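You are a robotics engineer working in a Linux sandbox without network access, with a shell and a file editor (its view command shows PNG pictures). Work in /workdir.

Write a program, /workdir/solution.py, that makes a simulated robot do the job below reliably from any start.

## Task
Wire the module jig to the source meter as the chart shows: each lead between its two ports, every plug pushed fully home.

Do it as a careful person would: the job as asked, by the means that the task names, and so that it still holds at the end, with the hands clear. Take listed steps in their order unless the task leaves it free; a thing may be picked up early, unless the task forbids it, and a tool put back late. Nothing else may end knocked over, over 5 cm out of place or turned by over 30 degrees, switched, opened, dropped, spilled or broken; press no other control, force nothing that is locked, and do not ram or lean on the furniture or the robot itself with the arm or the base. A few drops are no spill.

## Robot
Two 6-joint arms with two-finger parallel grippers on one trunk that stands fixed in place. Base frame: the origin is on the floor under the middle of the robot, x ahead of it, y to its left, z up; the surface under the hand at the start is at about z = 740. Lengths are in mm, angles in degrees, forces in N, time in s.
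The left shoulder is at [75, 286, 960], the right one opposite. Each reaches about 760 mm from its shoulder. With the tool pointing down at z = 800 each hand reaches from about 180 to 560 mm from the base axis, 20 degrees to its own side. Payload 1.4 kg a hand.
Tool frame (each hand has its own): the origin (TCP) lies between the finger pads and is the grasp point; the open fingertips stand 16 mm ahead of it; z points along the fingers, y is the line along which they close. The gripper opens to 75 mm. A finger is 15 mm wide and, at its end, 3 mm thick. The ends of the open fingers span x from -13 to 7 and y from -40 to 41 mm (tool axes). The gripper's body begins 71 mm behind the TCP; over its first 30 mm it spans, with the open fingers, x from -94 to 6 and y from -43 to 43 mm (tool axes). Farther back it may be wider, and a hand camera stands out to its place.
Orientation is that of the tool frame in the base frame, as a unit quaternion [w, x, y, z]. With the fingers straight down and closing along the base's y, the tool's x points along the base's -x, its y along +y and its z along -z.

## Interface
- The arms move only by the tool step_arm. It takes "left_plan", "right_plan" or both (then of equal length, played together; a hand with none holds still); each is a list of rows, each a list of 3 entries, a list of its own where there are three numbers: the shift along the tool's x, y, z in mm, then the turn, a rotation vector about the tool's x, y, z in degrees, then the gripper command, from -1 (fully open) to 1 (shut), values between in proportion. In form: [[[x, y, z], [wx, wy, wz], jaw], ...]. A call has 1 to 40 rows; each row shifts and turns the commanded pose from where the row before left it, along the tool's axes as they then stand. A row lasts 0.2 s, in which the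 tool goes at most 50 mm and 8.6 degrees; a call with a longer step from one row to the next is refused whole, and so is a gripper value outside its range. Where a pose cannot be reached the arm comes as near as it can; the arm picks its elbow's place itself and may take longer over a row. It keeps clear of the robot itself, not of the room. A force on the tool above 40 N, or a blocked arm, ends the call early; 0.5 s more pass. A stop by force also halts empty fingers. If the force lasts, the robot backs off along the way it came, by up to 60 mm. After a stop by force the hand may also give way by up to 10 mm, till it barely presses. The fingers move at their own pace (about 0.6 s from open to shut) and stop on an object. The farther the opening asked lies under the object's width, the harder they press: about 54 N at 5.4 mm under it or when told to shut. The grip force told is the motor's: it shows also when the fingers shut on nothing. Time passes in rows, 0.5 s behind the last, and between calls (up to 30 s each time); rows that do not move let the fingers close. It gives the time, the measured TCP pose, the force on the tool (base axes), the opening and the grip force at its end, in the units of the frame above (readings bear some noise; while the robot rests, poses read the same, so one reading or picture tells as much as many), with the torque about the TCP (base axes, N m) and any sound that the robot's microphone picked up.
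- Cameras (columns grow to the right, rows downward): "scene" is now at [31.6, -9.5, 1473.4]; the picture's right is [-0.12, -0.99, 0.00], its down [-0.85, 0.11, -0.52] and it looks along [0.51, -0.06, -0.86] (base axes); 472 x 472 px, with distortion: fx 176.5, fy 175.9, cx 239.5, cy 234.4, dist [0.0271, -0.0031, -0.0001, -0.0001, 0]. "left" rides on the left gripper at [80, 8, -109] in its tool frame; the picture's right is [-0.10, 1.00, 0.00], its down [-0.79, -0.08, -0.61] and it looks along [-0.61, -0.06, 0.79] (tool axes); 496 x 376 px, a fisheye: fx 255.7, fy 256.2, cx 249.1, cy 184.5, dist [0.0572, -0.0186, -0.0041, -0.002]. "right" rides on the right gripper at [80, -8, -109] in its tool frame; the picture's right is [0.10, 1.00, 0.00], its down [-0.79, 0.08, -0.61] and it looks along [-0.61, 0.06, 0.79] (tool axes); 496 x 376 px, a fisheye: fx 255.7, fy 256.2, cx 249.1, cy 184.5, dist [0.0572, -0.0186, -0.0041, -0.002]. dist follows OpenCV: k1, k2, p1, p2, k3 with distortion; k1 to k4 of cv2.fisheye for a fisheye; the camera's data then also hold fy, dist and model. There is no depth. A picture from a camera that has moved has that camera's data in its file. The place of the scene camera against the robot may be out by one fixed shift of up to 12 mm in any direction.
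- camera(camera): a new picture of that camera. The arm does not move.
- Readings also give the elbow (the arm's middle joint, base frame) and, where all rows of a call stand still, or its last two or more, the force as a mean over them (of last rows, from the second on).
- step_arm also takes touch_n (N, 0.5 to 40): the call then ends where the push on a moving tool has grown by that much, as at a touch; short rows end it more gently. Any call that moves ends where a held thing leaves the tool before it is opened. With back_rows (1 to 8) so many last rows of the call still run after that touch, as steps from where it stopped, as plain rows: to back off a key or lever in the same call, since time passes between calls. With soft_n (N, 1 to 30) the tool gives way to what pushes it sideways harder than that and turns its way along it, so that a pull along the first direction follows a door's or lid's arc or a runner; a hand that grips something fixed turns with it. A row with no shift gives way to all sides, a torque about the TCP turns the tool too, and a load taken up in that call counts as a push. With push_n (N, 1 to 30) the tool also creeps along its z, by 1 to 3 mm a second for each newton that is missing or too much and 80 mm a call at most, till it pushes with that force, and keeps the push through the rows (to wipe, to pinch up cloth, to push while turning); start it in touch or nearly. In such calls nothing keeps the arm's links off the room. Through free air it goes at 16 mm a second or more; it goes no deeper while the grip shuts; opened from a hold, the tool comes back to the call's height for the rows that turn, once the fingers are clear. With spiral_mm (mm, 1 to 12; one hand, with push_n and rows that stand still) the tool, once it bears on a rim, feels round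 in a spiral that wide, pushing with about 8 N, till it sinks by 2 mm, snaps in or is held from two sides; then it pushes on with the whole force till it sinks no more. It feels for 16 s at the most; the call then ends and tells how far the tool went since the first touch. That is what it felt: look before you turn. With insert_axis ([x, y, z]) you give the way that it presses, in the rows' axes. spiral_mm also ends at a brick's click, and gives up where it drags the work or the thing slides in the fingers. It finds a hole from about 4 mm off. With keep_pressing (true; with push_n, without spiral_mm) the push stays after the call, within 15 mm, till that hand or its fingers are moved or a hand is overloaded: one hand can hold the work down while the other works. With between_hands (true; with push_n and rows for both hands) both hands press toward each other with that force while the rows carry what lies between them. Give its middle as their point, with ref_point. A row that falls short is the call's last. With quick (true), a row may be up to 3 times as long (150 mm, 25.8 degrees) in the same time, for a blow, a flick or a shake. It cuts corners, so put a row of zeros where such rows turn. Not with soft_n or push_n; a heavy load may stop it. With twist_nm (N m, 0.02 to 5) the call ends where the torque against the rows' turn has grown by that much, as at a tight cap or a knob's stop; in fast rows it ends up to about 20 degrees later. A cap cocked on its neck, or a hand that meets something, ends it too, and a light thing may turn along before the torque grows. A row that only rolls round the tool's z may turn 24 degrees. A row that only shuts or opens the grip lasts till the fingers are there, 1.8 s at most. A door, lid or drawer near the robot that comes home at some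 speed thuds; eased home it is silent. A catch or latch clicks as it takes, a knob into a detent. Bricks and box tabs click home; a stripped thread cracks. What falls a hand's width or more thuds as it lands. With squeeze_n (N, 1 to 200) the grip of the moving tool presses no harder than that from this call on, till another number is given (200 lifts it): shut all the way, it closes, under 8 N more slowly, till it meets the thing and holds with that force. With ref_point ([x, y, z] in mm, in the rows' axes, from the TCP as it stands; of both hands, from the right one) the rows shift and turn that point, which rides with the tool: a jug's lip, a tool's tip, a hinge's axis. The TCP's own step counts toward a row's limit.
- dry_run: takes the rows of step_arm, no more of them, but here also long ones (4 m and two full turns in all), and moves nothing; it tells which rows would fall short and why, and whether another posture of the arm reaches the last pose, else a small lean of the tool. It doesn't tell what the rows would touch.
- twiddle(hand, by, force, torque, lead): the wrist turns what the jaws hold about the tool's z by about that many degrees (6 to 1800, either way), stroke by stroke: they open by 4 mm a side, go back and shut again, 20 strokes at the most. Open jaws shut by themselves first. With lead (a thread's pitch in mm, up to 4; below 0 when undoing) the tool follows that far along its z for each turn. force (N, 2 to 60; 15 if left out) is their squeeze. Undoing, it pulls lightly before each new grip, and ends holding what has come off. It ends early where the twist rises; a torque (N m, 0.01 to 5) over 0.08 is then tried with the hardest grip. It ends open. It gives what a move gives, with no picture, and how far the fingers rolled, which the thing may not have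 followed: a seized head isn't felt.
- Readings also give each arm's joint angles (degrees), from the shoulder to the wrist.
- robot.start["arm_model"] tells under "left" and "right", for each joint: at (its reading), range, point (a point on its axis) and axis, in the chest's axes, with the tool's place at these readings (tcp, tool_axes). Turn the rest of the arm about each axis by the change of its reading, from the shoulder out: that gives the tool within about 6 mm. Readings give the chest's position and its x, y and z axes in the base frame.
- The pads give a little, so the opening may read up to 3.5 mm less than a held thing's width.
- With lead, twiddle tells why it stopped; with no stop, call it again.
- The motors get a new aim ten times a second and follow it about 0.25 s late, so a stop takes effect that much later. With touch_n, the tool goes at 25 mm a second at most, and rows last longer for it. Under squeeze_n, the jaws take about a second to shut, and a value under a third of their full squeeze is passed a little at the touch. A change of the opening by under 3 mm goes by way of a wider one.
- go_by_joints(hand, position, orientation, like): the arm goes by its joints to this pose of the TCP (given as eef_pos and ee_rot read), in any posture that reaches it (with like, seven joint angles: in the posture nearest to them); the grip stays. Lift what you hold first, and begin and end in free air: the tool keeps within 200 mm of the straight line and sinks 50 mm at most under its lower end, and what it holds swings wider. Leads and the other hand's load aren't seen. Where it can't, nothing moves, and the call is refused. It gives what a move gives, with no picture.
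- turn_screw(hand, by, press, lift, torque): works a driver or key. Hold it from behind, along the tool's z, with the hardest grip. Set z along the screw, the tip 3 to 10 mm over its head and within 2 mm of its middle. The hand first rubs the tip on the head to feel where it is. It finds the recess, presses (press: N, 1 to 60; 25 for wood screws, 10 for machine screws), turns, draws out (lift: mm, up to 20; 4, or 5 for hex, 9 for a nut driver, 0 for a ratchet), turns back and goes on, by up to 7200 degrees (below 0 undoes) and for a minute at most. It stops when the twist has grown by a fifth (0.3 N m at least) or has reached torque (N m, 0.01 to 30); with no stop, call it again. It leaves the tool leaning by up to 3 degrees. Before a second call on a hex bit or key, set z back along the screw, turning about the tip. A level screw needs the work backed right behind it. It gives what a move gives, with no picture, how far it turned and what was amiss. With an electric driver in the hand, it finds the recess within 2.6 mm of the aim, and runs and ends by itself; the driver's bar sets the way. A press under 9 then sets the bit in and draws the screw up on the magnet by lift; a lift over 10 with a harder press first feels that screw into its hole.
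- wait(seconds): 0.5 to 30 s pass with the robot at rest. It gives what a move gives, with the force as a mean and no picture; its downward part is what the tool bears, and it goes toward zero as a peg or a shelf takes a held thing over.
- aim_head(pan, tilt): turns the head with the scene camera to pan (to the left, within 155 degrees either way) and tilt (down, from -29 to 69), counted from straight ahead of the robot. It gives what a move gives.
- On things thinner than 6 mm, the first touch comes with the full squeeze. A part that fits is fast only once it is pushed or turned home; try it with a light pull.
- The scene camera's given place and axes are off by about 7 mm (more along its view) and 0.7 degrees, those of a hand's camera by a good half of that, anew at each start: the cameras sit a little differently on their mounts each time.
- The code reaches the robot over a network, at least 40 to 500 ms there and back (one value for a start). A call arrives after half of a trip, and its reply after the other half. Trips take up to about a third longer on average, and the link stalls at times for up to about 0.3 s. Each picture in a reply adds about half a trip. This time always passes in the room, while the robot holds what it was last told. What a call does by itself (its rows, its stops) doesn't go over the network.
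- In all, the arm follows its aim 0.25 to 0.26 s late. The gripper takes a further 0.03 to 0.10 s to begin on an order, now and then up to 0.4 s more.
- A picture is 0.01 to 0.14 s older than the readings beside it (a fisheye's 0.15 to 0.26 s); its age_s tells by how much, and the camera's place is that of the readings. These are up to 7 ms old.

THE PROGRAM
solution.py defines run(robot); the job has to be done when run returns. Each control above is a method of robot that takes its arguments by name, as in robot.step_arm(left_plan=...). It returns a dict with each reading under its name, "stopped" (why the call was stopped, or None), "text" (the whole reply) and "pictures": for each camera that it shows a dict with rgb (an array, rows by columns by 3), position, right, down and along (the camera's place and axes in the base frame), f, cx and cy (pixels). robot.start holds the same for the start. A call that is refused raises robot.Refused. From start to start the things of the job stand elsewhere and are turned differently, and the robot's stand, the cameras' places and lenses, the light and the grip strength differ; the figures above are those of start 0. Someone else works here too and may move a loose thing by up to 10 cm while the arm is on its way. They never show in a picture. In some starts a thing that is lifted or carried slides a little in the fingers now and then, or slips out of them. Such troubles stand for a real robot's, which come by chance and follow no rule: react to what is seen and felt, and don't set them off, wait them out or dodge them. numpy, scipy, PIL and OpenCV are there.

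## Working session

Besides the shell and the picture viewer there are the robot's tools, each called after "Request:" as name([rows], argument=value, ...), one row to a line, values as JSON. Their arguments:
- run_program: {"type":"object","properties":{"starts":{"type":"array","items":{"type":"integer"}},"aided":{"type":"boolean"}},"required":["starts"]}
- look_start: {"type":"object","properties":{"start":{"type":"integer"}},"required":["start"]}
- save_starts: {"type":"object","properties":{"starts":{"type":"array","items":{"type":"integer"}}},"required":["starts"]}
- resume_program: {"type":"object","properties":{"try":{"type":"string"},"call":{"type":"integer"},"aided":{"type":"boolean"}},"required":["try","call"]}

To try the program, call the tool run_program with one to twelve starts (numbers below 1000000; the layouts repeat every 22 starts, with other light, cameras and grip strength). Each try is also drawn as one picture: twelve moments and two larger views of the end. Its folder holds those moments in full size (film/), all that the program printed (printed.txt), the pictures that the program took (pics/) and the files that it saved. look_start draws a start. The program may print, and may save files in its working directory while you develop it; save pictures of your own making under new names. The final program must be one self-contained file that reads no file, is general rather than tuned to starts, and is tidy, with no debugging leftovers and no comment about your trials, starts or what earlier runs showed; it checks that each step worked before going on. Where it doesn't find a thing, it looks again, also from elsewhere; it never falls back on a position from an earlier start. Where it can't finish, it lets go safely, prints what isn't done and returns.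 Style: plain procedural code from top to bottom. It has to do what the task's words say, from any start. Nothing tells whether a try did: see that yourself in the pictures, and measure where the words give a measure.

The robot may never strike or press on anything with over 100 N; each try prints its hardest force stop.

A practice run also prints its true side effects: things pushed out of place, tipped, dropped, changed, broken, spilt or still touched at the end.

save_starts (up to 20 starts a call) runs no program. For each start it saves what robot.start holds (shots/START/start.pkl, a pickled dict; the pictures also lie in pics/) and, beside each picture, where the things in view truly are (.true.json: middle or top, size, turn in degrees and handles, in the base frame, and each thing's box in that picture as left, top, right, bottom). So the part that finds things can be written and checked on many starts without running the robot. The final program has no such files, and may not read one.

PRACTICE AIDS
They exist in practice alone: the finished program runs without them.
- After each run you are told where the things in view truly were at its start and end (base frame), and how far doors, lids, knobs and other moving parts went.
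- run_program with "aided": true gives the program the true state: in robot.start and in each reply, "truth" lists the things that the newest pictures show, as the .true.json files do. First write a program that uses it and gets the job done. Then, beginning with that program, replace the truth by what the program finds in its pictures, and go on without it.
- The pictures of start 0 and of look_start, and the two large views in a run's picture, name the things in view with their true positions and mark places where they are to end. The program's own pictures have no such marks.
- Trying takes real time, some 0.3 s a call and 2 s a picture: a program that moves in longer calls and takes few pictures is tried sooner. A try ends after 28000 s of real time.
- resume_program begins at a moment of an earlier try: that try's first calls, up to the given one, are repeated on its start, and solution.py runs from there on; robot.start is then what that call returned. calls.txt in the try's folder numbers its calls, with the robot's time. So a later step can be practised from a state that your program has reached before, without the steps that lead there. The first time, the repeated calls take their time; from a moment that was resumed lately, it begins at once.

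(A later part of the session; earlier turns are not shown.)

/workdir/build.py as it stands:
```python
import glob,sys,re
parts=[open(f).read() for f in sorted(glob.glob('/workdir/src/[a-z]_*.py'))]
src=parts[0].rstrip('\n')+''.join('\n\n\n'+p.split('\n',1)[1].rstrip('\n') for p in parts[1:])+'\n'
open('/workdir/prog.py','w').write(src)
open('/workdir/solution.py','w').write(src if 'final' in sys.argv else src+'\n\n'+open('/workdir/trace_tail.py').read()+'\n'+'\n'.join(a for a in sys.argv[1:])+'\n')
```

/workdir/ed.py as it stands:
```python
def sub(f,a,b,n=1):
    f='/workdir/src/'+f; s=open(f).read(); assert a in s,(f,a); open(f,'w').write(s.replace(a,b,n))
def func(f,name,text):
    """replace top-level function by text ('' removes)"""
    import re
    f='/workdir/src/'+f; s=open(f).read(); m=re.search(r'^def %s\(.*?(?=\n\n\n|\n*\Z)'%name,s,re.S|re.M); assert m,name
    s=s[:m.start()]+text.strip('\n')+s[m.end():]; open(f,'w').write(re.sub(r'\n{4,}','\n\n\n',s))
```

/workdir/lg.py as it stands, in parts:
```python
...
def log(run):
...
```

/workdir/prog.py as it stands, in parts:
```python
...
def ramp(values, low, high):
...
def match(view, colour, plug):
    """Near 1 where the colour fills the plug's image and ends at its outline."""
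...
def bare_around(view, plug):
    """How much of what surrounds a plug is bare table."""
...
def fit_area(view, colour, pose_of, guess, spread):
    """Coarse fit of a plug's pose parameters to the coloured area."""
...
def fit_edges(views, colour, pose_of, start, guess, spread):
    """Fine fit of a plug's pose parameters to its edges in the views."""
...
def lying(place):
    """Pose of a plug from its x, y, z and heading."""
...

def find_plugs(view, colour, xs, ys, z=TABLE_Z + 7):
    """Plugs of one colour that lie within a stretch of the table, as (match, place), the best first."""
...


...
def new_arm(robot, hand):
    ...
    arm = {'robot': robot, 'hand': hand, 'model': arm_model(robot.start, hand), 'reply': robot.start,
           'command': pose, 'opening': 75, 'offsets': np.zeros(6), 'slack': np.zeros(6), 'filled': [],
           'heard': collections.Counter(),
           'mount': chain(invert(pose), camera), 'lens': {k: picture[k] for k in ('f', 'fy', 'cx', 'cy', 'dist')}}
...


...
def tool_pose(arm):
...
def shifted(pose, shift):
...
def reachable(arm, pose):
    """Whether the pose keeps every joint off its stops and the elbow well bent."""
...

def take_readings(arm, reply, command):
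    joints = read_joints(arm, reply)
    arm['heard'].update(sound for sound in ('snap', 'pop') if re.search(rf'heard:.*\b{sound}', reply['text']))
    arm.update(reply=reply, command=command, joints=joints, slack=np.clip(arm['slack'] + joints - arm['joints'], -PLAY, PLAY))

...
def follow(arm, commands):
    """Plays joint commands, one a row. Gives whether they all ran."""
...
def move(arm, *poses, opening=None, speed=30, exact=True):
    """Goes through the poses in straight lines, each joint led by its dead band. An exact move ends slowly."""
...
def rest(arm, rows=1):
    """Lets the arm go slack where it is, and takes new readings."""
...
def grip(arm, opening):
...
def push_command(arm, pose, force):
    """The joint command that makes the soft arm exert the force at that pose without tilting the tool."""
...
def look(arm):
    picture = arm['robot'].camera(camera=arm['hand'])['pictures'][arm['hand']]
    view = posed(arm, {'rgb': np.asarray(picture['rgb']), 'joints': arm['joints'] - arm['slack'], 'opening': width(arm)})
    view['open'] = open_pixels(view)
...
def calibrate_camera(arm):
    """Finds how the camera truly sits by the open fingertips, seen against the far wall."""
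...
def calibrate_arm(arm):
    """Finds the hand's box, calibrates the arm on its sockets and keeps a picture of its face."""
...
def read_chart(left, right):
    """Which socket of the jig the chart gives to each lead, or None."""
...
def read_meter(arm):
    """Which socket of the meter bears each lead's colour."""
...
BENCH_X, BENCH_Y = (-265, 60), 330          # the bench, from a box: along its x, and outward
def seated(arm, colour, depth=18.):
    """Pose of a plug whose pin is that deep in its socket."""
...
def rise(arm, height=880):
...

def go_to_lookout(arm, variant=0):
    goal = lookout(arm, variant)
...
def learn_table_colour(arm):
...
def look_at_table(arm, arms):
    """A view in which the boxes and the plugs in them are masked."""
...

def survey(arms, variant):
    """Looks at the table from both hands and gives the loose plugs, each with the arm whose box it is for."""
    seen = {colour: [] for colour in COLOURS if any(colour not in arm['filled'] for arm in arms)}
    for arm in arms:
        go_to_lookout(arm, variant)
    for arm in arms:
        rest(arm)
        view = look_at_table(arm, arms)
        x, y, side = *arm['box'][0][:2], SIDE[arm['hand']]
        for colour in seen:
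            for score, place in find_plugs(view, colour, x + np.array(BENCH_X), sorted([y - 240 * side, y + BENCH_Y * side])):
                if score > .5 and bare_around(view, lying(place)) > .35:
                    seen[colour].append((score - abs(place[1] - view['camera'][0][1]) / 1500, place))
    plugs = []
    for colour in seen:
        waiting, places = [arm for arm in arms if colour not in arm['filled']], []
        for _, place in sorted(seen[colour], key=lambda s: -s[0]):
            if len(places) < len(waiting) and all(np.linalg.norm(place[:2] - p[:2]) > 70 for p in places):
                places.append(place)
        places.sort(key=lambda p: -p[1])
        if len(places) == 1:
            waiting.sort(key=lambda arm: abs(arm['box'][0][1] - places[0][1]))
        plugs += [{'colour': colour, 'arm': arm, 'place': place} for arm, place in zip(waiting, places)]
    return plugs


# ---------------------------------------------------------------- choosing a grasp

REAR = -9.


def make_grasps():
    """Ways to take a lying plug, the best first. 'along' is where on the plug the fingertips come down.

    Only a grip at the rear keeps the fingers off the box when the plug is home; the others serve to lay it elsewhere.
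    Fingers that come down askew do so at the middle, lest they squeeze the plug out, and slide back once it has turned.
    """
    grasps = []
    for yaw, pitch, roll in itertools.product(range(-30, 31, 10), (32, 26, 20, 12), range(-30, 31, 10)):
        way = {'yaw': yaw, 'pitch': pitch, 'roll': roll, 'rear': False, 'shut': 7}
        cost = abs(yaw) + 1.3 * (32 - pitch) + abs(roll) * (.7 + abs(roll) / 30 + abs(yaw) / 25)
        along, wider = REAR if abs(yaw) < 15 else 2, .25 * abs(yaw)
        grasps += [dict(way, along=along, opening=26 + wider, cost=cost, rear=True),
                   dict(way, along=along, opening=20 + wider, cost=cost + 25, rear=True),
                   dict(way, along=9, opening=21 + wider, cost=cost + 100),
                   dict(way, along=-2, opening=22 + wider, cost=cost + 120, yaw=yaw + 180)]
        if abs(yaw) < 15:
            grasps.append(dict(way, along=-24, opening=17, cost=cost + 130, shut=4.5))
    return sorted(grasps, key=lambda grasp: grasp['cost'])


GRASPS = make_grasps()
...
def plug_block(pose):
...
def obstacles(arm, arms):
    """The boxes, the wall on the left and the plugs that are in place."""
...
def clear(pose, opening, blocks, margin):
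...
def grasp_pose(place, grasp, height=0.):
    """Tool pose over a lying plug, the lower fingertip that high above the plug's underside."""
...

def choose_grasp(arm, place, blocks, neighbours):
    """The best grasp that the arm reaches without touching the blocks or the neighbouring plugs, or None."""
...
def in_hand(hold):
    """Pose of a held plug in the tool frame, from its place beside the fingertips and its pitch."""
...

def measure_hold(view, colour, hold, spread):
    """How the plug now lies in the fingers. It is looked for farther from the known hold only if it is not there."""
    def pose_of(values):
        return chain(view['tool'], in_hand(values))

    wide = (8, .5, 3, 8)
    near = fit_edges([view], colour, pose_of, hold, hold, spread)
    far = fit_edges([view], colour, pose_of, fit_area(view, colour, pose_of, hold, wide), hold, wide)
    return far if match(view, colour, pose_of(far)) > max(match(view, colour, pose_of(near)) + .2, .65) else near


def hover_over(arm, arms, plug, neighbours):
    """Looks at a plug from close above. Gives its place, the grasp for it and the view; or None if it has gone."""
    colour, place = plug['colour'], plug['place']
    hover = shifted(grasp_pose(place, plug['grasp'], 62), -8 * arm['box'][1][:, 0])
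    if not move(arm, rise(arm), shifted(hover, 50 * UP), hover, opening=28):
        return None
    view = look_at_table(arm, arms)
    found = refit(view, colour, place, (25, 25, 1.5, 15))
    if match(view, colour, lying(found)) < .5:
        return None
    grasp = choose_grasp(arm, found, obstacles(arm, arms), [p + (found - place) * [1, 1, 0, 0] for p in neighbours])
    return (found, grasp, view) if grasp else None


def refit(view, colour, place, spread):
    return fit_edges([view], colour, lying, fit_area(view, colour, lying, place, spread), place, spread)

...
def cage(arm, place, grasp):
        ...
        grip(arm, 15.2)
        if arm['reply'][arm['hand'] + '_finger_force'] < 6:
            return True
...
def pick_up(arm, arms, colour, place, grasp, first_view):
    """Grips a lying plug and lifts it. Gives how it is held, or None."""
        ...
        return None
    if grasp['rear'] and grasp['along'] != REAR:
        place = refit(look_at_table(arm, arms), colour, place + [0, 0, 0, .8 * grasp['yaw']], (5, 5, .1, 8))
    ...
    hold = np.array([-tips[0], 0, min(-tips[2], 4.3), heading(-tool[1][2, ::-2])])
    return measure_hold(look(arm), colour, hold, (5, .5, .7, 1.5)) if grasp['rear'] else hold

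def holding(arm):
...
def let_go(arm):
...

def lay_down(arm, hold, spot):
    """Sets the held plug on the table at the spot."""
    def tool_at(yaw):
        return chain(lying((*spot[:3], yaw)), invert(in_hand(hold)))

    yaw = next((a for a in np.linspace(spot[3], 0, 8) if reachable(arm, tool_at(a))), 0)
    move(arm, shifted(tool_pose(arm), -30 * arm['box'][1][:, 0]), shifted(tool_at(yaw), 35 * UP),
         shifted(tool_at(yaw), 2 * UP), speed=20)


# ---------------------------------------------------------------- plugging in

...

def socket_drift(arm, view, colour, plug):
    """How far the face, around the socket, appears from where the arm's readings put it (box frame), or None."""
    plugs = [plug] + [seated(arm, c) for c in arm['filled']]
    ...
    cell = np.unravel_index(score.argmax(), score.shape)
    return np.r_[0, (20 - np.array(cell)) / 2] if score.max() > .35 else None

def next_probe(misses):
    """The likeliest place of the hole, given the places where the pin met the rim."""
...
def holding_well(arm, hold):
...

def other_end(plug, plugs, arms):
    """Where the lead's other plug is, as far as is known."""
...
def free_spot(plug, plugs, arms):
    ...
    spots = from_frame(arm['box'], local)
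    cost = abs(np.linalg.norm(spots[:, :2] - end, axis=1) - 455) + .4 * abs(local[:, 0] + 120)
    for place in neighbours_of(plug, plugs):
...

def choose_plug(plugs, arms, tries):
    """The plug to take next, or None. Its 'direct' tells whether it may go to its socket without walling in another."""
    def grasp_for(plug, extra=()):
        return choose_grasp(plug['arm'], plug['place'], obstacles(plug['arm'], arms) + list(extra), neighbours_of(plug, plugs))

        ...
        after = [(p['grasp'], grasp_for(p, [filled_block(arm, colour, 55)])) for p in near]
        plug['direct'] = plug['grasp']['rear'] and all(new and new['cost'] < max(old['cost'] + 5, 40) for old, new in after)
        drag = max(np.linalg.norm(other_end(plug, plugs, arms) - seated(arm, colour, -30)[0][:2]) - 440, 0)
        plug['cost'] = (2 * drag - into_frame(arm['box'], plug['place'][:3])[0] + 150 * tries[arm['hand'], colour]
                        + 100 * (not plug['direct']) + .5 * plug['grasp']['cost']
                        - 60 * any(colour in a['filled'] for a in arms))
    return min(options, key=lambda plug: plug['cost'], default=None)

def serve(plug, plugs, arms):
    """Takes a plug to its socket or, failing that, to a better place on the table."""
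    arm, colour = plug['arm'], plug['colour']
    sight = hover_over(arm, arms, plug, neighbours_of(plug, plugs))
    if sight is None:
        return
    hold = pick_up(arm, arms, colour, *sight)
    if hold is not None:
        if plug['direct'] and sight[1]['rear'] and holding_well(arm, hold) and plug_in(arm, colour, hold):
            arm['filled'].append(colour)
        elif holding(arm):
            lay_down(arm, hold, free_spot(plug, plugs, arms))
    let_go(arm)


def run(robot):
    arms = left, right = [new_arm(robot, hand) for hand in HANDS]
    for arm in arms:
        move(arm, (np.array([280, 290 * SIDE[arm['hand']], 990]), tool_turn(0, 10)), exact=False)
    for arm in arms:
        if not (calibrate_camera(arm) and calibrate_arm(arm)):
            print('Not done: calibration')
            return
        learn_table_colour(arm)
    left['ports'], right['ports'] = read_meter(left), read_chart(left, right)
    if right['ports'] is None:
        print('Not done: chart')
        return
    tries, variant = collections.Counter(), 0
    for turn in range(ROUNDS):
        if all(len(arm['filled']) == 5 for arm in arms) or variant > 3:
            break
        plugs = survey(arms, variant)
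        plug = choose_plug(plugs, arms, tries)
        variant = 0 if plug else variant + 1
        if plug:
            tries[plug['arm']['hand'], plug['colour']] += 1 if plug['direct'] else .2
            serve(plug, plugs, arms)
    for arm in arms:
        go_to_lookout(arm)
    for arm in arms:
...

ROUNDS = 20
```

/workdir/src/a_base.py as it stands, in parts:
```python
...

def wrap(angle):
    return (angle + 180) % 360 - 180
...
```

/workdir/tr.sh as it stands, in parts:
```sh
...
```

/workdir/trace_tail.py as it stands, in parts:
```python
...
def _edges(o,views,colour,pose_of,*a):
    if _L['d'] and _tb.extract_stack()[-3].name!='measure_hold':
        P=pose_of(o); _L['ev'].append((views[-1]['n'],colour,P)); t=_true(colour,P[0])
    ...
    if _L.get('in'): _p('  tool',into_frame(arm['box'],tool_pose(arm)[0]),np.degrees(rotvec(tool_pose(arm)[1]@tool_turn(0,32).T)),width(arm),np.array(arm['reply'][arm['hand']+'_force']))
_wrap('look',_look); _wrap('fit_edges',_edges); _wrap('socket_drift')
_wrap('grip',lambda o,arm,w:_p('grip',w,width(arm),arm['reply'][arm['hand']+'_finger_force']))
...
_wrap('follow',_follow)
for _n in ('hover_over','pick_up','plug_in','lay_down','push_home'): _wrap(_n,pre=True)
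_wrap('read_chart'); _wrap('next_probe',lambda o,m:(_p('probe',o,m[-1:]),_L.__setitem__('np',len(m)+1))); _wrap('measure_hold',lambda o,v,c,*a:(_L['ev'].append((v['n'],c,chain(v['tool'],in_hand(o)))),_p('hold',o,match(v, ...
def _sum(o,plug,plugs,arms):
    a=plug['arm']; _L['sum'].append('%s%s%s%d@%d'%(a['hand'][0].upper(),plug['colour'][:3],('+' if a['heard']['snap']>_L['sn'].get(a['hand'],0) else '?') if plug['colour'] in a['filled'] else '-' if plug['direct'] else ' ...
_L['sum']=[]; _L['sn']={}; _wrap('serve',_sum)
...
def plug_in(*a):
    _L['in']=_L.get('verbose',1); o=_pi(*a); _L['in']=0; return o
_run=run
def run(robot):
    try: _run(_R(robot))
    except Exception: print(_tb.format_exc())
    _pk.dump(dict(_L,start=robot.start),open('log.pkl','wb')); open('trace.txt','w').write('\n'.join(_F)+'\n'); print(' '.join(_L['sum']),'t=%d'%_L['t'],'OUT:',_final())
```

```bash
cd /workdir && rm -rf src_v2 && cp -r src src_v2 && cat > e1.py <<'E'
from ed import *
T='e_task.py'
func(T,'survey','''
def survey(arms, variant):
    """Looks at the table from both hands and gives the loose plugs, each with the arm whose box it is for."""
    seen = {colour: [] for colour in COLOURS if any(colour not in arm['filled'] for arm in arms)}
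    for arm in arms:
        go_to_lookout(arm, variant)
    for arm in arms:
        rest(arm)
        view = arm['overview'] = look_at_table(arm, arms)
        x, y, side = *arm['box'][0][:2], SIDE[arm['hand']]
        for colour in seen:
            for score, place in find_plugs(view, colour, x + np.array(BENCH_X), sorted([y - 240 * side, y + BENCH_Y * side])):
                if score > .5 and bare_around(view, lying(place)) > .35:
                    seen[colour].append((score - abs(place[1] - view['camera'][0][1]) / 1500, place, arm))
    plugs = []
    for colour in seen:
        waiting, places = [arm for arm in arms if colour not in arm['filled']], []
        seen[colour].sort(key=lambda sighting: -sighting[0])
        for _, place, _ in seen[colour]:
            if len(places) < len(waiting) and all(apart(place, p) > 70 for p in places):
                places.append(place)
        places.sort(key=lambda p: -p[1])
        if len(places) == 1:
            waiting.sort(key=lambda arm: abs(arm['box'][0][1] - places[0][1]))
        for arm, place in zip(waiting, places):
            own = [p for _, p, viewer in seen[colour] if viewer is arm and apart(place, p) < 45]
            plugs.append({'colour': colour, 'arm': arm, 'place': (own + [place])[0]})
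    return plugs
''')
sub('a_base.py','def wrap(angle):','def apart(first, second):\n    return np.hypot(first[0] - second[0], first[1] - second[1])\n\n\ndef wrap(angle):')
func(T,'make_grasps','''
def make_grasps():
    """Ways to take a lying plug, the best first. 'along' is where on the plug the fingertips come down.

    Only a grip at the rear keeps the fingers off the box when the plug is home; the others serve to lay it elsewhere.
    Fingers that come down askew do so at the middle, lest they squeeze the plug out, and slide back once it has turned.
    """
    grasps = []
    for yaw, pitch, roll in itertools.product(range(-30, 31, 10), (32, 26, 20, 12), range(-30, 31, 10)):
        way = {'yaw': yaw, 'pitch': pitch, 'roll': roll, 'shut': 7}
        cost = abs(yaw) + 1.3 * (32 - pitch) + abs(roll) * (.7 + abs(roll) / 30 + abs(yaw) / 25)
        along, wider = REAR if abs(yaw) < 15 else 2, .25 * abs(yaw)
        grasps += [dict(way, kind='rear', along=along, opening=26 + wider, cost=cost),
                   dict(way, kind='rear', along=along, opening=20 + wider, cost=cost + 25),
                   dict(way, kind='front', along=9, opening=21 + wider, cost=cost + 100),
                   dict(way, kind='reversed', along=-2, opening=22 + wider, cost=cost + 120, yaw=yaw + 180)]
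        if abs(yaw) < 15:
            grasps.append(dict(way, kind='cone', along=-24, opening=17, cost=cost + 130, shut=4.5))
    return sorted(grasps, key=lambda grasp: grasp['cost'])
''')
func(T,'choose_grasp','''
def choose_grasp(plug, place, blocks, neighbours):
    """The best grasp that the arm reaches without touching the blocks or the neighbouring plugs, or None.

    A plug that has given trouble is taken in another way each time.
    """
    arm = plug['arm']
    near = [plug_block(lying(p)) for p in neighbours if apart(p, place) < 90]
    wanted = (None, None, 'front', None, 'cone', None, 'reversed')[arm['tries'][plug['colour']] % 7]
    for grasp in sorted(GRASPS, key=lambda grasp: grasp['kind'] != wanted):
        pose, opening = grasp_pose(place, grasp), grasp['opening']
        margin = 5 if grasp['kind'] == 'rear' else 2.5
        if (all(clear(shifted(pose, height * UP), opening, blocks, margin) for height in (0, 25, 50))
                and clear(pose, opening, near, 1) and reachable(arm, pose)):
            return grasp
    return None
''')
func(T,'measure_hold','''
def measure_hold(view, colour, hold, spread):
    """How the plug lies in the fingers: near the expected hold, unless it has plainly turned or slid."""
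    def pose_of(values):
        return chain(view['tool'], in_hand(values))

    found = turned = fit_edges([view], colour, pose_of, hold, hold, spread)
    for _ in range(2):
        turned = fit_edges([view], colour, pose_of, turned, found, (5, .5, 1.5, 8))
    if abs(turned[3] + 1 - found[3]) > 4.5:
        found = turned
    slid = refit(view, colour, hold, (8, .5, 3, 8), pose_of)
    return slid if match(view, colour, pose_of(slid)) > max(match(view, colour, pose_of(found)) + .2, .65) else found
''')
func(T,'refit','')
sub('b_see.py','def find_plugs(','''def refit(view, colour, guess, spread, pose_of=lying):
    return fit_edges([view], colour, pose_of, fit_area(view, colour, pose_of, guess, spread), guess, spread)


def find_plugs(''')
func(T,'hover_over','''
def hover_over(arm, arms, plug, neighbours):
    """Looks at a plug from close above. Gives its place, the grasp for it and the view; or None if it has gone."""
    place = plug['place']
    hover = shifted(grasp_pose(place, plug['grasp'], 62), -8 * arm['box'][1][:, 0])
    if not move(arm, rise(arm), shifted(hover, 50 * UP), hover, opening=28):
        return None
    view = look_at_table(arm, arms)
    for score, found in find_plugs(view, plug['colour'], place[0] + [-50, 50], place[1] + [-50, 50])[:1]:
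        grasp = choose_grasp(plug, found, obstacles(arm, arms), [p + (found - place) * [1, 1, 0, 0] for p in neighbours])
        if score > .45 and grasp:
            if abs(wrap(found[3] + grasp['yaw'] - place[3] - plug['grasp']['yaw'])) > 35:
                swing(arm, grasp_pose(found, grasp, 62))
            return found, grasp, view
    return None
''')
sub(T,'def go_to_lookout(','''def tool_heading(pose):
    return wrap(heading(pose[1][:, 1]) - 90)


def swing(arm, goal):
    """Goes over everything on the table to the pose, the hand turning by way of straight ahead."""
    start = rise(arm)
    above = np.r_[goal[0][:2], start[0][2]], goal[1]
    halfway = (start[0] + above[0]) / 2, tool_turn((tool_heading(start) + tool_heading(goal)) / 2, 25)
    return move(arm, start, halfway, above, goal)


def go_to_lookout(''')
sub(T,"_finger_force'] < 6:","_finger_force'] < 3.5:")
sub(T,"if grasp['rear'] and grasp['along'] != REAR:","if grasp['kind'] == 'rear' and grasp['along'] != REAR:")
sub(T,"if grasp['rear'] else hold","if grasp['kind'] == 'rear' else hold")
func(T,'lay_down','''
def lay_down(arm, hold, spot):
    """Sets the held plug on the table at the spot. It comes in backward, to shed any cable that lies across it."""
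    def tool_at(yaw, ahead=0, above=0):
        return chain(chain(lying((*spot[:3], yaw)), ([ahead, 0, above], np.eye(3))), invert(in_hand(hold)))

    yaw = next((a for a in np.linspace(wrap(spot[3]), 0, 8) if reachable(arm, tool_at(a))), 0)
    back = shifted(tool_pose(arm), -30 * arm['box'][1][:, 0])
    halfway = (back[0] + tool_at(yaw, 0, 35)[0]) / 2, tool_at((yaw + tool_heading(back)) / 2)[1]
    move(arm, back, halfway, tool_at(yaw, 30, 35), tool_at(yaw, 30, 7), tool_at(yaw, 0, 2), speed=20)
''')
sub(T,'''def socket_drift(arm, view, colour, plug):
    """How far the face, around the socket, appears from where the arm's readings put it (box frame), or None."""''','''def socket_drift(arm, view, colour, plug, known_drift=(0, 0, 0)):
    """How far the face, around the socket, appears from where the arm's readings put it (box frame)."""''')
sub(T,"if score.max() > .35 else None","if score.max() > .35 else np.array(known_drift, float)")
func(T,'plug_in','''
def tool_for(job, depth, aside=(0, 0, 0)):
    """Tool pose that has the pin of the held plug that deep in its socket and that far off the socket's axis."""
    arm = job['arm']
    plug = shifted(seated(arm, job['colour'], depth), arm['box'][1] @ (job['drift'] + aside))
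    return chain(plug, invert(in_hand(job['hold'])))


def pin(job):
    """Where the tip of the pin is, from the mouth of its socket (box frame)."""
    arm = job['arm']
    tip = from_frame(chain(tool_pose(arm), in_hand(job['hold'])), [34, 0, 0])
    return into_frame(arm['box'], tip) - SOCKETS[arm['ports'][job['colour']]] - job['drift']


def sight(job, carried=False):
    """Looks how the plug lies in the fingers and where the socket is."""
    def pose_of(values):
        return chain(view['tool'], in_hand(values))

    view, colour, hold, spread = look(job['arm']), job['colour'], job['hold'], (.5, .2, .2, .5)
    job['hold'] = measure_hold(view, colour, hold, spread) if carried else fit_edges([view], colour, pose_of, hold, hold, spread)
    job['drift'] = socket_drift(job['arm'], view, colour, pose_of(job['hold']), job['drift'])


def push(job, depth, forces, aside=(0, 0, 0)):
    """Pushes along the socket with one force after the other. Gives whether the plug snapped home."""
    arm = job['arm']
    snaps = arm['heard']['snap']
    follow(arm, [push_command(arm, tool_for(job, depth, aside), force * arm['box'][1][:, 0]) for force in forces])
    return arm['heard']['snap'] > snaps


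def push_till_snap(job, aside=(0, 0, 0)):
    return any(pin(job)[0] > least and push(job, 18, (8, 11, 14, 16, force, force, force, force, 12, 6, 2, 0), aside)
               for force, least in ((18, 7), (24, 11)))


def draw_back(job, aside=(0, 0, 0)):
    for force in (6, 12, 18, 25):
        if pin(job)[0] > 8:
            push(job, 8, (-force / 2, -force, -force, -force / 2, 0), aside)
    return move(job['arm'], tool_for(job, -10))


def plug_in(job):
    """Brings the held plug to its socket and pushes it in. Gives 'home', 'part way', 'missed' or 'snagged'."""
    arm = job['arm']
    way = rise(arm, 850), shifted(tool_for(job, -50), 45 * UP), shifted(tool_for(job, -30), 25 * UP), tool_for(job, -24)
    if not move(arm, *way):
        return 'snagged'
    sight(job, carried=True)
    misses, trim = [], np.array([0, 0, .8])
    while len(misses) < 5 and holding_well(arm, job['hold']):
        aside = next_probe(misses)
        for depth in (-5, 3, 3.5, 4):
            if not move(arm, tool_for(job, depth, aside + trim)) or np.linalg.norm((pin(job) - aside)[1:]) > 14:
                return 'snagged'
            sight(job)
            error = (aside - pin(job)) * [0, 1, 1]
            if depth > 0 and (np.linalg.norm(error) < 1.5 or pin(job)[0] > 2.5):
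                break
            trim = np.clip(trim + .5 * error * (depth > 0), -6, 6)
        misses.append(pin(job) * [0, 1, 1])
        if push(job, 6, (1, 2, 3, 3), aside) or push(job, 10, (3, 5, 7, 8, 8), aside) or push_till_snap(job, aside):
            return 'home'
        if pin(job)[0] > 12:
            return 'part way'
        if not draw_back(job, aside):
            break
    return 'missed'


def push_home(job):
    """Grips a plug that sits in its socket and pushes it. One that does not snap in is drawn out."""
    arm = job['arm']
    job['hold'] = np.array([10, 0, 3, 32.])
    for rise_by in (28, 0):
        way = [rise(arm), shifted(tool_for(job, 14), 70 * UP)] * (rise_by > 0)
        if not move(arm, *way, shifted(tool_for(job, 14), rise_by * UP), opening=24):
            return 'part way'
        job['drift'] = socket_drift(arm, look(arm), job['colour'], seated(arm, job['colour']), job['drift'])
    grip(arm, 7)
    if not holding(arm):
        return 'missed'
    job['hold'][[0, 2]] += np.clip(([14, 0, 0] - pin(job))[[0, 2]], -5, 5)
    if push_till_snap(job):
        return 'home'
    draw_back(job)
    return 'missed'


def inspect(arm, least_depth):
    """Looks along the box. Strikes off the plugs that have gone and marks those that stand out."""
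    sightings = {colour: [] for colour in arm['filled']}
    for y in (40, -40) * bool(sightings):
        move(arm, chain(arm['box'], ([-35, y, 75], tool_turn(0, 12))), opening=26)
        view = look(arm)
        for colour in sightings:
            def pose_of(values):
                return shifted(seated(arm, colour, 0), arm['box'][1] @ (drift + values))

            drift = socket_drift(arm, view, colour, seated(arm, colour))
            found = refit(view, colour, np.array([18., 0, 0]), (6, 1, .2), pose_of)
            sightings[colour].append((match(view, colour, pose_of(found)), found[0]))
    go_to_lookout(arm)
    for colour in sightings:
        score, depth = np.max(sightings[colour], axis=0)
        if score < .3:
            del arm['filled'][colour]
        elif depth < least_depth:
            arm['filled'][colour] = False
    return sightings
''')
sub(T,"return choose_grasp(plug['arm'], plug['place'],","return choose_grasp(plug, plug['place'],")
sub(T,"def choose_plug(plugs, arms, tries):","def choose_plug(plugs, arms):")
sub(T,"""plug['direct'] = plug['grasp']['rear'] and all(new and new['cost'] < max(old['cost'] + 5, 40) for old, new in after)""","""plug['direct'] = plug['grasp']['kind'] == 'rear' and (
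            arm['tries'][colour] > 2 or all(new and new['cost'] < max(old['cost'] + 5, 40) for old, new in after))""")
sub(T,"150 * tries[arm['hand'], colour]","60 * arm['tries'][colour]")
sub(T,"- 60 * any(colour in a['filled'] for a in arms))","- 200 * any(colour in a['filled'] for a in arms))")
sub(T,"end, axis=1) - 455)","end, axis=1) - 430)")
func(T,'serve','''
def serve(plug, plugs, arms):
    """Takes a plug to its socket or, failing that, to a better place on the table."""
    arm, colour = plug['arm'], plug['colour']
    job, outcome, spot = {'arm': arm, 'colour': colour, 'drift': np.zeros(3)}, 'missed', free_spot(plug, plugs, arms)
    if colour in arm['filled']:
        outcome = push_home(job)
        del arm['filled'][colour]
    else:
        seen = hover_over(arm, arms, plug, neighbours_of(plug, plugs))
        if seen is None:
            return
        place, grasp, view = seen
        job['hold'] = pick_up(arm, arms, colour, place, grasp, view)
        if job['hold'] is not None and plug['direct'] and grasp['kind'] == 'rear' and holding_well(arm, job['hold']):
            outcome = plug_in(job)
        if outcome == 'snagged':
            spot[:2] = min(place[0], arm['box'][0][0] - 90), place[1]
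        spot[3] += 180 * (grasp['kind'] == 'reversed')
    if outcome in ('home', 'part way'):
        arm['filled'][colour] = outcome == 'home'
    elif job['hold'] is not None and holding(arm):
        lay_down(arm, job['hold'], spot)
    let_go(arm)


def not_home(arms):
    return [(arm, colour) for arm in arms for colour in COLOURS if not arm['filled'].get(colour)]


def wire(arms):
    """Plugs in one plug after the other, till a last look finds them all home."""
    variant = checks = 0
    for _ in range(ROUNDS):
        popped = sum(arm['heard'].pop('pop', 0) for arm in arms)
        if popped or not not_home(arms):
            checks += not popped
            for arm in arms:
                inspect(arm, 14.5 if popped else 13.5 if checks == 1 else 0)
            if not not_home(arms):
                return
        plugs = survey(arms, variant)
        part_way = [{'arm': arm, 'colour': colour} for arm, colour in not_home(arms) if colour in arm['filled']]
        plug = part_way[0] if part_way else choose_plug(plugs, arms)
        variant = 0 if plug else variant + 1
        if plug:
            serve(plug, plugs, arms)
            plug['arm']['tries'][plug['colour']] += 1
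        elif variant > 3:
            return


def get_ready(arms):
    """Calibrates both arms on their boxes and reads which socket each lead belongs in. Gives whether that worked."""
    left, right = arms
    for arm in arms:
        move(arm, (np.array([280, 290 * SIDE[arm['hand']], 990]), tool_turn(0, 10)), exact=False)
    for arm in arms:
        if not (calibrate_camera(arm) and calibrate_arm(arm)):
            return False
        learn_table_colour(arm)
    left['ports'], right['ports'] = read_meter(left), read_chart(left, right)
    return right['ports'] is not None
''')
func(T,'run','''
def run(robot):
    arms = [new_arm(robot, hand) for hand in HANDS]
    if not get_ready(arms):
        print('Not done: the boxes or the chart could not be made out, so no lead was plugged in.')
        return
    wire(arms)
    for arm in arms:
        go_to_lookout(arm)
    for arm, colour in not_home(arms):
        print(f"Not done: the {colour} lead is not home in the {'meter' if arm['hand'] == 'left' else 'jig'}.")
''')
s=open('src/e_task.py').read()
if 'ROUNDS = ' not in s: sub(T,"def other_end(","ROUNDS = 60\n\n\ndef other_end(")
sub('c_move.py',"""'filled': [],
           'heard': collections.Counter(),""","""
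           'filled': {}, 'tries': collections.Counter(), 'heard': collections.Counter(),""")
sub('c_move.py',"np.zeros(6), \n","np.zeros(6),\n")
sub('c_move.py','''def take_readings(arm, reply, command):
    joints = read_joints(arm, reply)
    arm['heard'].update(sound for sound in ('snap', 'pop') if re.search(rf'heard:.*\\b{sound}', reply['text']))
''','''def listen(arm, reply):
    arm['heard'].update(sound for sound in ('snap', 'pop') if re.search(rf'heard:.*\\b{sound}', reply['text']))


def take_readings(arm, reply, command):
    joints = read_joints(arm, reply)
    listen(arm, reply)
''')
sub('c_move.py',"""    picture = arm['robot'].camera(camera=arm['hand'])['pictures'][arm['hand']]
""","""    reply = arm['robot'].camera(camera=arm['hand'])
    listen(arm, reply)
    picture = reply['pictures'][arm['hand']]
""")
s=open('trace_tail.py').read()
s=s.replace("('+' if a['heard']['snap']>_L['sn'].get(a['hand'],0) else '?') if plug['colour'] in a['filled'] else '-' if plug['direct'] else '~'","('+' if a['filled'][plug['colour']] else '?') if plug['colour'] in a['filled'] else '-' if plug.get('direct',1) else '~'").replace("; _L['sn'][a['hand']]=a['heard']['snap']","")
s=s.replace("_wrap('read_chart');","_wrap('read_chart'); _wrap('inspect',lambda o,arm,d:_p('inspect',arm,*[x for c in o for x in (c,np.array(o[c]))])); _wrap('sight',lambda o,job,*a:_p('pin',pin(job),'hold',job['hold'],'drift',job['drift'][1:],_true(job['colour'],tool_pose(job['arm'])[0]))); _wrap('push',lambda o,job,d,f,*a:_p('push',max(f,key=abs),pin(job),np.array(job['arm']['reply'][job['arm']['hand']+'_force'])));")
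s=s.replace("; _wrap('socket_drift')","").replace("_L.get('verbose',1)","_L.get('verbose',0)").replace("_tb.extract_stack()[-3].name!='measure_hold'","not {'measure_hold','sight','find_plugs'}&{f.name for f in _tb.extract_stack()}")
s=s.replace("    try: _run(_R(robot))\n","    try: r=_R(robot); _run(r); r.camera(camera='scene')\n").replace("'t=%d'%_L['t'],'OUT:'","'t=%d cpu=%d'%(_L['t'],__import__('time').process_time()),'OUT:'")
open('trace_tail.py','w').write(s)
E
python e1.py && python build.py "ROUNDS=18" && python -m pyflakes prog.py; python -c "import solution"; tail -22 prog.py
```

```text
    """Calibrates both arms on their boxes and reads which socket each lead belongs in. Gives whether that worked."""
    left, right = arms
    for arm in arms:
        move(arm, (np.array([280, 290 * SIDE[arm['hand']], 990]), tool_turn(0, 10)), exact=False)
    for arm in arms:
        if not (calibrate_camera(arm) and calibrate_arm(arm)):
            return False
        learn_table_colour(arm)
    left['ports'], right['ports'] = read_meter(left), read_chart(left, right)
    return right['ports'] is not None


def run(robot):
    arms = [new_arm(robot, hand) for hand in HANDS]
    if not get_ready(arms):
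        print('Not done: the boxes or the chart could not be made out, so no lead was plugged in.')
        return
    wire(arms)
    for arm in arms:
        go_to_lookout(arm)
    for arm, colour in not_home(arms):
        print(f"Not done: the {colour} lead is not home in the {'meter' if arm['hand'] == 'left' else 'jig'}.")
python3.13: No module named pyflakes
```

```bash
cd /workdir && cat > e2.py <<'E'
from ed import *
T='e_task.py'
func(T,'free_spot','''
def free_spot(plug, plugs, arms, near=None):
    """A place on the open table, within the lead's reach, from which the plug is easy to pick up."""
    arm, end = plug['arm'], other_end(plug, plugs, arms)
    side = SIDE[arm['hand']]
    local = grid(np.arange(-190, -100, 10), side * np.arange(-40, 200, 10), [TABLE_Z + 7 - SOCKET_Z]).reshape(-1, 3)
    spots = from_frame(arm['box'], local)
    cost = abs(apart(spots.T, end) - 430) + .4 * abs(local[:, 0] + 120) if near is None else apart(spots.T, near)
    for place in neighbours_of(plug, plugs):
        cost += 300 * ramp(np.linalg.norm(into_frame(lying(place), spots)[:, :2] / [100, 42], axis=1), 1, 0)
    return np.r_[spots[cost.argmin()], 80 * side]
''')
sub(T,"spot[:2] = min(place[0], arm['box'][0][0] - 90), place[1]","spot = free_spot(plug, plugs, arms, near=place)")
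E
python e2.py && python build.py "ROUNDS=18" && python -c "import solution"
```

```text
(no output)
```

Request:
run_program(starts=[0,2,6,12], aided=true)

```text
start 0: the program ran to its end; ended at 890 s after 439 calls; force stops 0; side effects: none; picture: runs/017_start0/film.png
truly, at the start (base frame, mm): red lead middle [473.0, -157.0, 743.0]; red plug middle [498.0, 102.0, 747.0], turned -99.0 degrees; red plug middle [447.0, -416.0, 747.0], turned 83.0 degrees; yellow lead middle [356.0, 18.0, 743.0]; yellow plug middle [359.0, 273.0, 747.0], turned -89.0 degrees; yellow plug middle [332.0, -235.0, 747.0], turned 120.0 degrees; blue lead middle [471.0, -37.0, 743.0]; blue plug middle [504.0, 221.0, 747.0], turned -118.0 degrees; blue plug middle [441.0, -295.0, 747.0], turned 83.0 degrees; black lead middle [342.0, -78.0, 743.0]; black plug middle [324.0, 175.0, 747.0], turned -108.0 degrees; black plug middle [353.0, -328.0, 747.0], turned 44.0 degrees; green lead middle [507.0, 55.0, 743.0]; green plug middle [518.0, 315.0, 747.0], turned -84.0 degrees; green plug middle [496.0, -205.0, 747.0], turned 88.0 degrees
truly, at the end (base frame, mm): red lead middle [449.0, -14.0, 764.0]; red plug middle [525.0, 183.0, 796.0], turned 90.0 degrees; red plug middle [525.0, -197.0, 796.0], turned 95.0 degrees; yellow lead middle [411.0, -9.0, 764.0]; yellow plug middle [525.0, 143.0, 796.0], turned 95.0 degrees; yellow plug middle [525.0, -157.0, 796.0], turned 71.0 degrees; blue lead middle [451.0, -80.0, 762.0]; blue plug middle [525.0, 103.0, 796.0], turned -107.0 degrees; blue plug middle [525.0, -277.0, 796.0], turned -95.0 degrees; black lead middle [435.0, -123.0, 779.0]; black plug middle [525.0, 63.0, 796.0], turned 94.0 degrees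; black plug middle [525.0, -317.0, 796.0], turned -114.0 degrees; green lead middle [455.0, -49.0, 765.0]; green plug middle [524.0, 23.0, 796.0], turned -105.0 degrees; green plug middle [523.0, -237.0, 796.0], turned -80.0 degrees
Lgre+1@72 Rgre?1@107 Rgre+0@121 Lblu+1@148 Rblu+1@175 Rred+2@215 Lred~0@233 Lred-0@254 Lyel+1@281 Ryel+2@321 Lred~0@339 Lred+1@368 Lbla+1@401 Rbla+1@428 t=889 cpu=77 OUT: gre(523,-237,796)

start 2: the program ran to its end; ended at 899 s after 466 calls; force stops 0; side effects: none; picture: runs/017_start2/film.png
truly, at the start (base frame, mm): red lead middle [485.0, 42.0, 743.0]; red plug middle [485.0, 302.0, 747.0], turned -79.0 degrees; red plug middle [482.0, -218.0, 747.0], turned 88.0 degrees; yellow lead middle [322.0, 22.0, 743.0]; yellow plug middle [319.0, 282.0, 747.0], turned -90.0 degrees; yellow plug middle [325.0, -238.0, 747.0], turned 88.0 degrees; blue lead middle [473.0, -39.0, 743.0]; blue plug middle [476.0, 221.0, 747.0], turned -89.0 degrees; blue plug middle [471.0, -299.0, 747.0], turned 90.0 degrees; black lead middle [379.0, -108.0, 743.0]; black plug middle [378.0, 152.0, 747.0], turned -91.0 degrees; black plug middle [381.0, -368.0, 747.0], turned 89.0 degrees; green lead middle [393.0, 87.0, 743.0]; green plug middle [393.0, 347.0, 747.0], turned -91.0 degrees; green plug middle [392.0, -173.0, 747.0], turned 90.0 degrees
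truly, at the end (base frame, mm): red lead middle [440.0, 43.0, 764.0]; red plug middle [525.0, 233.0, 796.0], turned -143.0 degrees; red plug middle [525.0, -147.0, 796.0], turned 102.0 degrees; yellow lead middle [410.0, 40.0, 765.0]; yellow plug middle [525.0, 193.0, 796.0], turned -45.0 degrees; yellow plug middle [525.0, -107.0, 796.0], turned 79.0 degrees; blue lead middle [442.0, -38.0, 764.0]; blue plug middle [525.0, 153.0, 796.0], turned -12.0 degrees; blue plug middle [525.0, -227.0, 796.0], turned 110.0 degrees; black lead middle [435.0, -78.0, 775.0]; black plug middle [525.0, 113.0, 796.0], turned -36.0 degrees; black plug middle [525.0, -267.0, 796.0], turned -85.0 degrees; green lead middle [410.0, -42.0, 761.0]; green plug middle [525.0, 73.0, 796.0], turned -93.0 degrees; green plug middle [525.0, -187.0, 796.0], turned -164.0 degrees
Rred+1@75 Lred~0@94 Lred~0@113 Rblu+1@140 Lblu+1@171 Lgre+1@198 Rgre?1@232 Rgre+0@246 Rbla+2@286 Lbla+1@317 Lred~0@335 Lred+1@366 Ryel+3@415 Lyel+2@455 t=898 cpu=61 OUT:

start 6: the program ran to its end; ended at 975 s after 461 calls; force stops 0; side effects: none; picture: runs/017_start6/film.png
truly, at the start (base frame, mm): red lead middle [432.0, -148.0, 743.0]; red plug middle [449.0, 111.0, 747.0], turned -95.0 degrees; red plug middle [415.0, -408.0, 747.0], turned 84.0 degrees; yellow lead middle [278.0, -78.0, 743.0]; yellow plug middle [283.0, 182.0, 747.0], turned -92.0 degrees; yellow plug middle [271.0, -338.0, 747.0], turned 86.0 degrees; blue lead middle [374.0, 31.0, 744.0]; blue plug middle [353.0, 285.0, 747.0], turned -23.0 degrees; blue plug middle [440.0, -217.0, 749.0], turned 8.0 degrees; black lead middle [329.0, -157.0, 743.0]; black plug middle [329.0, 103.0, 747.0], turned -91.0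 degrees; black plug middle [330.0, -417.0, 747.0], turned 90.0 degrees; green lead middle [394.0, -56.0, 743.0]; green plug middle [427.0, 200.0, 747.0], turned -47.0 degrees; green plug middle [352.0, -312.0, 747.0], turned 54.0 degrees
truly, at the end (base frame, mm): red lead middle [394.0, -16.0, 764.0]; red plug middle [475.0, 182.0, 796.0], turned -90.0 degrees; red plug middle [475.0, -197.0, 796.0], turned 130.0 degrees; yellow lead middle [360.0, -9.0, 764.0]; yellow plug middle [475.0, 143.0, 796.0], turned -76.0 degrees; yellow plug middle [475.0, -157.0, 796.0], turned 164.0 degrees; blue lead middle [390.0, -84.0, 771.0]; blue plug middle [475.0, 103.0, 796.0], turned -123.0 degrees; blue plug middle [475.0, -277.0, 796.0], turned -94.0 degrees; black lead middle [390.0, -125.0, 771.0]; black plug middle [475.0, 63.0, 796.0], turned 150.0 degrees; black plug middle [475.0, -317.0, 796.0], turned -106.0 degrees; green lead middle [375.0, -73.0, 762.0]; green plug middle [475.0, 23.0, 796.0], turned -103.0 degrees; green plug middle [474.0, -237.0, 796.0], turned -94.0 degrees
Lgre+2@81 Rgre+1@110 Rbla+1@139 Lbla+1@171 Rred~0@189 Lblu+1@218 Rblu-5@274 Rblu+1@301 Rred+2@335 Lred-0@356 Lred+1@383 Ryel+1@410 Lyel+2@450 t=974 cpu=51 OUT:

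start 12: the program ran to its end; ended at 808 s after 409 calls; force stops 0; side effects: none; picture: runs/017_start12/film.png
truly, at the start (base frame, mm): red lead middle [500.0, -86.0, 743.0]; red plug middle [476.0, 173.0, 747.0], turned -89.0 degrees; red plug middle [523.0, -345.0, 747.0], turned 95.0 degrees; yellow lead middle [333.0, 167.0, 743.0]; yellow plug middle [326.0, 427.0, 747.0], turned -90.0 degrees; yellow plug middle [339.0, -93.0, 747.0], turned 89.0 degrees; blue lead middle [439.0, 55.0, 743.0]; blue plug middle [455.0, 310.0, 747.0], turned -76.0 degrees; blue plug middle [444.0, -200.0, 747.0], turned 130.0 degrees; black lead middle [352.0, 34.0, 743.0]; black plug middle [355.0, 294.0, 747.0], turned -92.0 degrees; black plug middle [349.0, -225.0, 747.0], turned 89.0 degrees; green lead middle [447.0, 89.0, 743.0]; green plug middle [407.0, 346.0, 747.0], turned -80.0 degrees; green plug middle [487.0, -168.0, 747.0], turned 101.0 degrees
truly, at the end (base frame, mm): red lead middle [447.0, 89.0, 765.0]; red plug middle [525.0, 283.0, 796.0], turned 90.0 degrees; red plug middle [525.0, -97.0, 796.0], turned -84.0 degrees; yellow lead middle [411.0, 93.0, 765.0]; yellow plug middle [525.0, 243.0, 796.0], turned -98.0 degrees; yellow plug middle [525.0, -57.0, 796.0], turned 49.0 degrees; blue lead middle [445.0, 16.0, 766.0]; blue plug middle [525.0, 203.0, 796.0], turned -124.0 degrees; blue plug middle [525.0, -177.0, 796.0], turned -1.0 degrees; black lead middle [436.0, -24.0, 769.0]; black plug middle [525.0, 163.0, 796.0], turned -128.0 degrees; black plug middle [525.0, -217.0, 796.0], turned -22.0 degrees; green lead middle [420.0, -8.0, 764.0]; green plug middle [525.0, 123.0, 796.0], turned -108.0 degrees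; green plug middle [525.0, -137.0, 796.0], turned 59.0 degrees
Rred+1@72 Lred~0@93 Lblu+1@120 Rblu~0@139 Lred+1@166 Rblu~0@185 Lgre+1@212 Rgre+1@241 Rblu~0@259 Rblu+1@288 Lbla+1@315 Rbla+1@342 Lyel+1@369 Ryel+1@398 t=807 cpu=65 OUT:
```

```bash
cd /workdir && cat > t21.py <<'E'
from lg import *
# history of true depth of each plug at socket height
for run in sys.argv[1:]:
    L=log(run); H={}
    for v in L['views']:
        for t in v['truth'] or []:
            if t['name'].endswith('plug') and abs(t['centre'][2]-796)<1.5:
                x=t['centre'][0]; d=min((x-475,x-525),key=abs)
                if abs(d)<8 and abs(x+16-L['arms']['left']['box'][0][0])<35:
                    k=(t['name'][:3],'L' if t['centre'][1]>(L['arms']['left']['box'][0][1]-170) else 'R'); h=H.setdefault(k,[])
                    if not h or h[-1][1]!=d: h.append((v['n'],int(d)))
    print(run,{k:h for k,h in H.items() if any(d for _,d in h)})
E
python t21.py 017_start{0,2,6,12} 016_start{0,1,3,19} 015_start{0,1,3,10}; ./tr.sh 017_start0 92 121; grep inspect runs/017*/trace.txt | cut -c10-
```

```text
017_start0 {('gre', 'L'): [(76, 0), (237, -1)], ('gre', 'R'): [(111, -5), (125, 0), (237, -2)], ('blu', 'L'): [(139, 3), (152, 0)], ('bla', 'L'): [(388, 3), (405, 0)], ('bla', 'R'): [(419, 7), (430, 0)]}
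017_start2 {('gre', 'R'): [(236, -6), (250, 0)]}
017_start6 {('gre', 'R'): [(114, 0), (236, -1)]}
017_start12 {}
016_start0 {('yel', 'L'): [(247, -5)], ('bla', 'L'): [(416, -3)]}
016_start1 {}
016_start3 {('bla', 'L'): [(101, 0), (205, -1)], ('blu', 'R'): [(205, 0), (363, -1), (877, 0)]}
016_start19 {('blu', 'L'): [(691, -1)], ('gre', 'L'): [(761, -5)]}
015_start0 {}
015_start1 {}
015_start3 {('bla', 'L'): [(127, 0), (198, -1)], ('red', 'R'): [(222, 0), (268, -1), (330, 0), (334, -1)], ('red', 'L'): [(244, -3)]}
015_start10 {}
93 hold [9.0 0.5 -0.9 23.7] 0.92 [491.0 -191.0 776.0 -84.5 95.0]
93 pick_up -> [9.0 0.5 -0.9 23.7]
93 plug_in {R green [0.0 0.0 0.0] [9.0 0.5 -0.9 23.7]} t=189
95 hold [8.8 0.6 -0.9 23.7] 0.92 [476.0 -240.0 799.0 -1.8 87.0]
95 pin [-25.4 -1.7 -1.3] hold [8.8 0.6 -0.9 23.7] drift [1.0 -1.0] [476.0 -240.0 799.0 -1.8 87.0]
95 probe [0.0 0.0 0.0] ()
97 pin [-6.1 -0.9 -0.1] hold [8.7 0.5 -0.9 23.5] drift [0.5 -1.0] [495.0 -239.0 800.0 0.0 87.0]
99 pin [2.2 -2.1 1.3] hold [8.5 0.5 -0.9 23.3] drift [1.0 -0.5] [504.0 -240.0 802.0 -1.8 87.0]
101 pin [2.8 -0.6 0.6] hold [8.4 0.5 -0.9 23.1] drift [1.0 -0.5] [504.0 -239.0 801.0 -1.8 86.0]
102 push 3 [6.5 -0.4 2.2] [-8.5 -0.8 1.6]
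103 push 8 [8.1 -0.8 2.8] [-13.9 -0.6 1.9]
104 push 18 [11.5 0.7 -1.8] [-0.9 0.4 0.1]
105 !! stopped in row 10 (right hand): the arm was blocked; the commanded pose is now the measured one []
105 push 24 [21.7 0.4 -0.3] [-0.8 1.2 0.7]
105 plug_in -> part way
106 grip 24.60 24.60 0.10
113 survey l-red[427,28,124] r-red[440,-432,263] l-yel[342,268,89] r-yel[330,-232,279] l-blu[484,213,77] r-blu[439,-293,265] l-bla[304,171,8
113 push_home {R green [0.0 0.0 0.0]} t=228
118 grip 7 13.40 39.20
119 !! None ['heard: snap']
119 push 18 [18.9 -0.9 0.1] [-1.0 0.7 0.9]
119 push_home -> home
120 grip 24.40 24.40 0.10
start0/trace.txt:433 inspect L green [0.9 16.7 0.9 16.5] blue [0.9 16.8 1.0 18.0] yellow [0.9 16.6 0.9 16.6] red [0.9 17.4 1.0 17.5] black [0.9 19.2 0.9 18.2]
start0/trace.txt:438 inspect R green [1.0 15.3 0.9 14.9] blue [0.8 17.0 0.8 16.5] red [1.0 16.5 1.0 16.0] yellow [1.0 16.4 1.0 16.2] black [0.7 17.2 0.8 16.4]
start12/trace.txt:403 inspect L blue [0.9 16.5 0.9 16.7] red [0.9 16.9 0.9 17.1] green [0.9 18.0 0.9 17.2] black [0.9 18.4 0.9 19.3] yellow [0.9 16.4 0.9 16.1]
start12/trace.txt:408 inspect R red [1.0 16.4 1.0 16.5] green [1.0 16.4 1.0 16.4] blue [0.7 16.7 0.7 16.7] black [0.9 19.5 0.9 16.9] yellow [1.0 16.5 0.9 16.4]
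start2/trace.txt:460 inspect L blue [0.9 16.7 0.9 19.2] green [0.9 17.4 0.9 17.4] black [0.9 17.3 0.9 18.6] red [0.9 16.3 0.9 16.0] yellow [0.9 16.0 0.9 16.3]
start2/trace.txt:465 inspect R red [1.0 16.4 1.0 16.5] blue [0.7 16.4 0.7 16.4] green [1.0 16.3 1.0 16.2] black [0.8 16.7 0.9 16.8] yellow [1.0 16.1 1.0 16.3]
start6/trace.txt:455 inspect L green [0.9 17.4 0.9 17.0] black [0.9 19.5 0.9 19.0] blue [0.9 16.9 0.9 17.3] red [1.0 19.0 0.9 17.3] yellow [0.9 16.6 0.9 16.6]
start6/trace.txt:460 inspect R green [1.0 16.8 1.0 16.6] black [0.8 17.3 0.9 17.4] blue [0.8 17.1 0.8 16.5] red [1.0 16.8 1.0 16.6] yellow [1.0 16.3 0.9 16.7]
```

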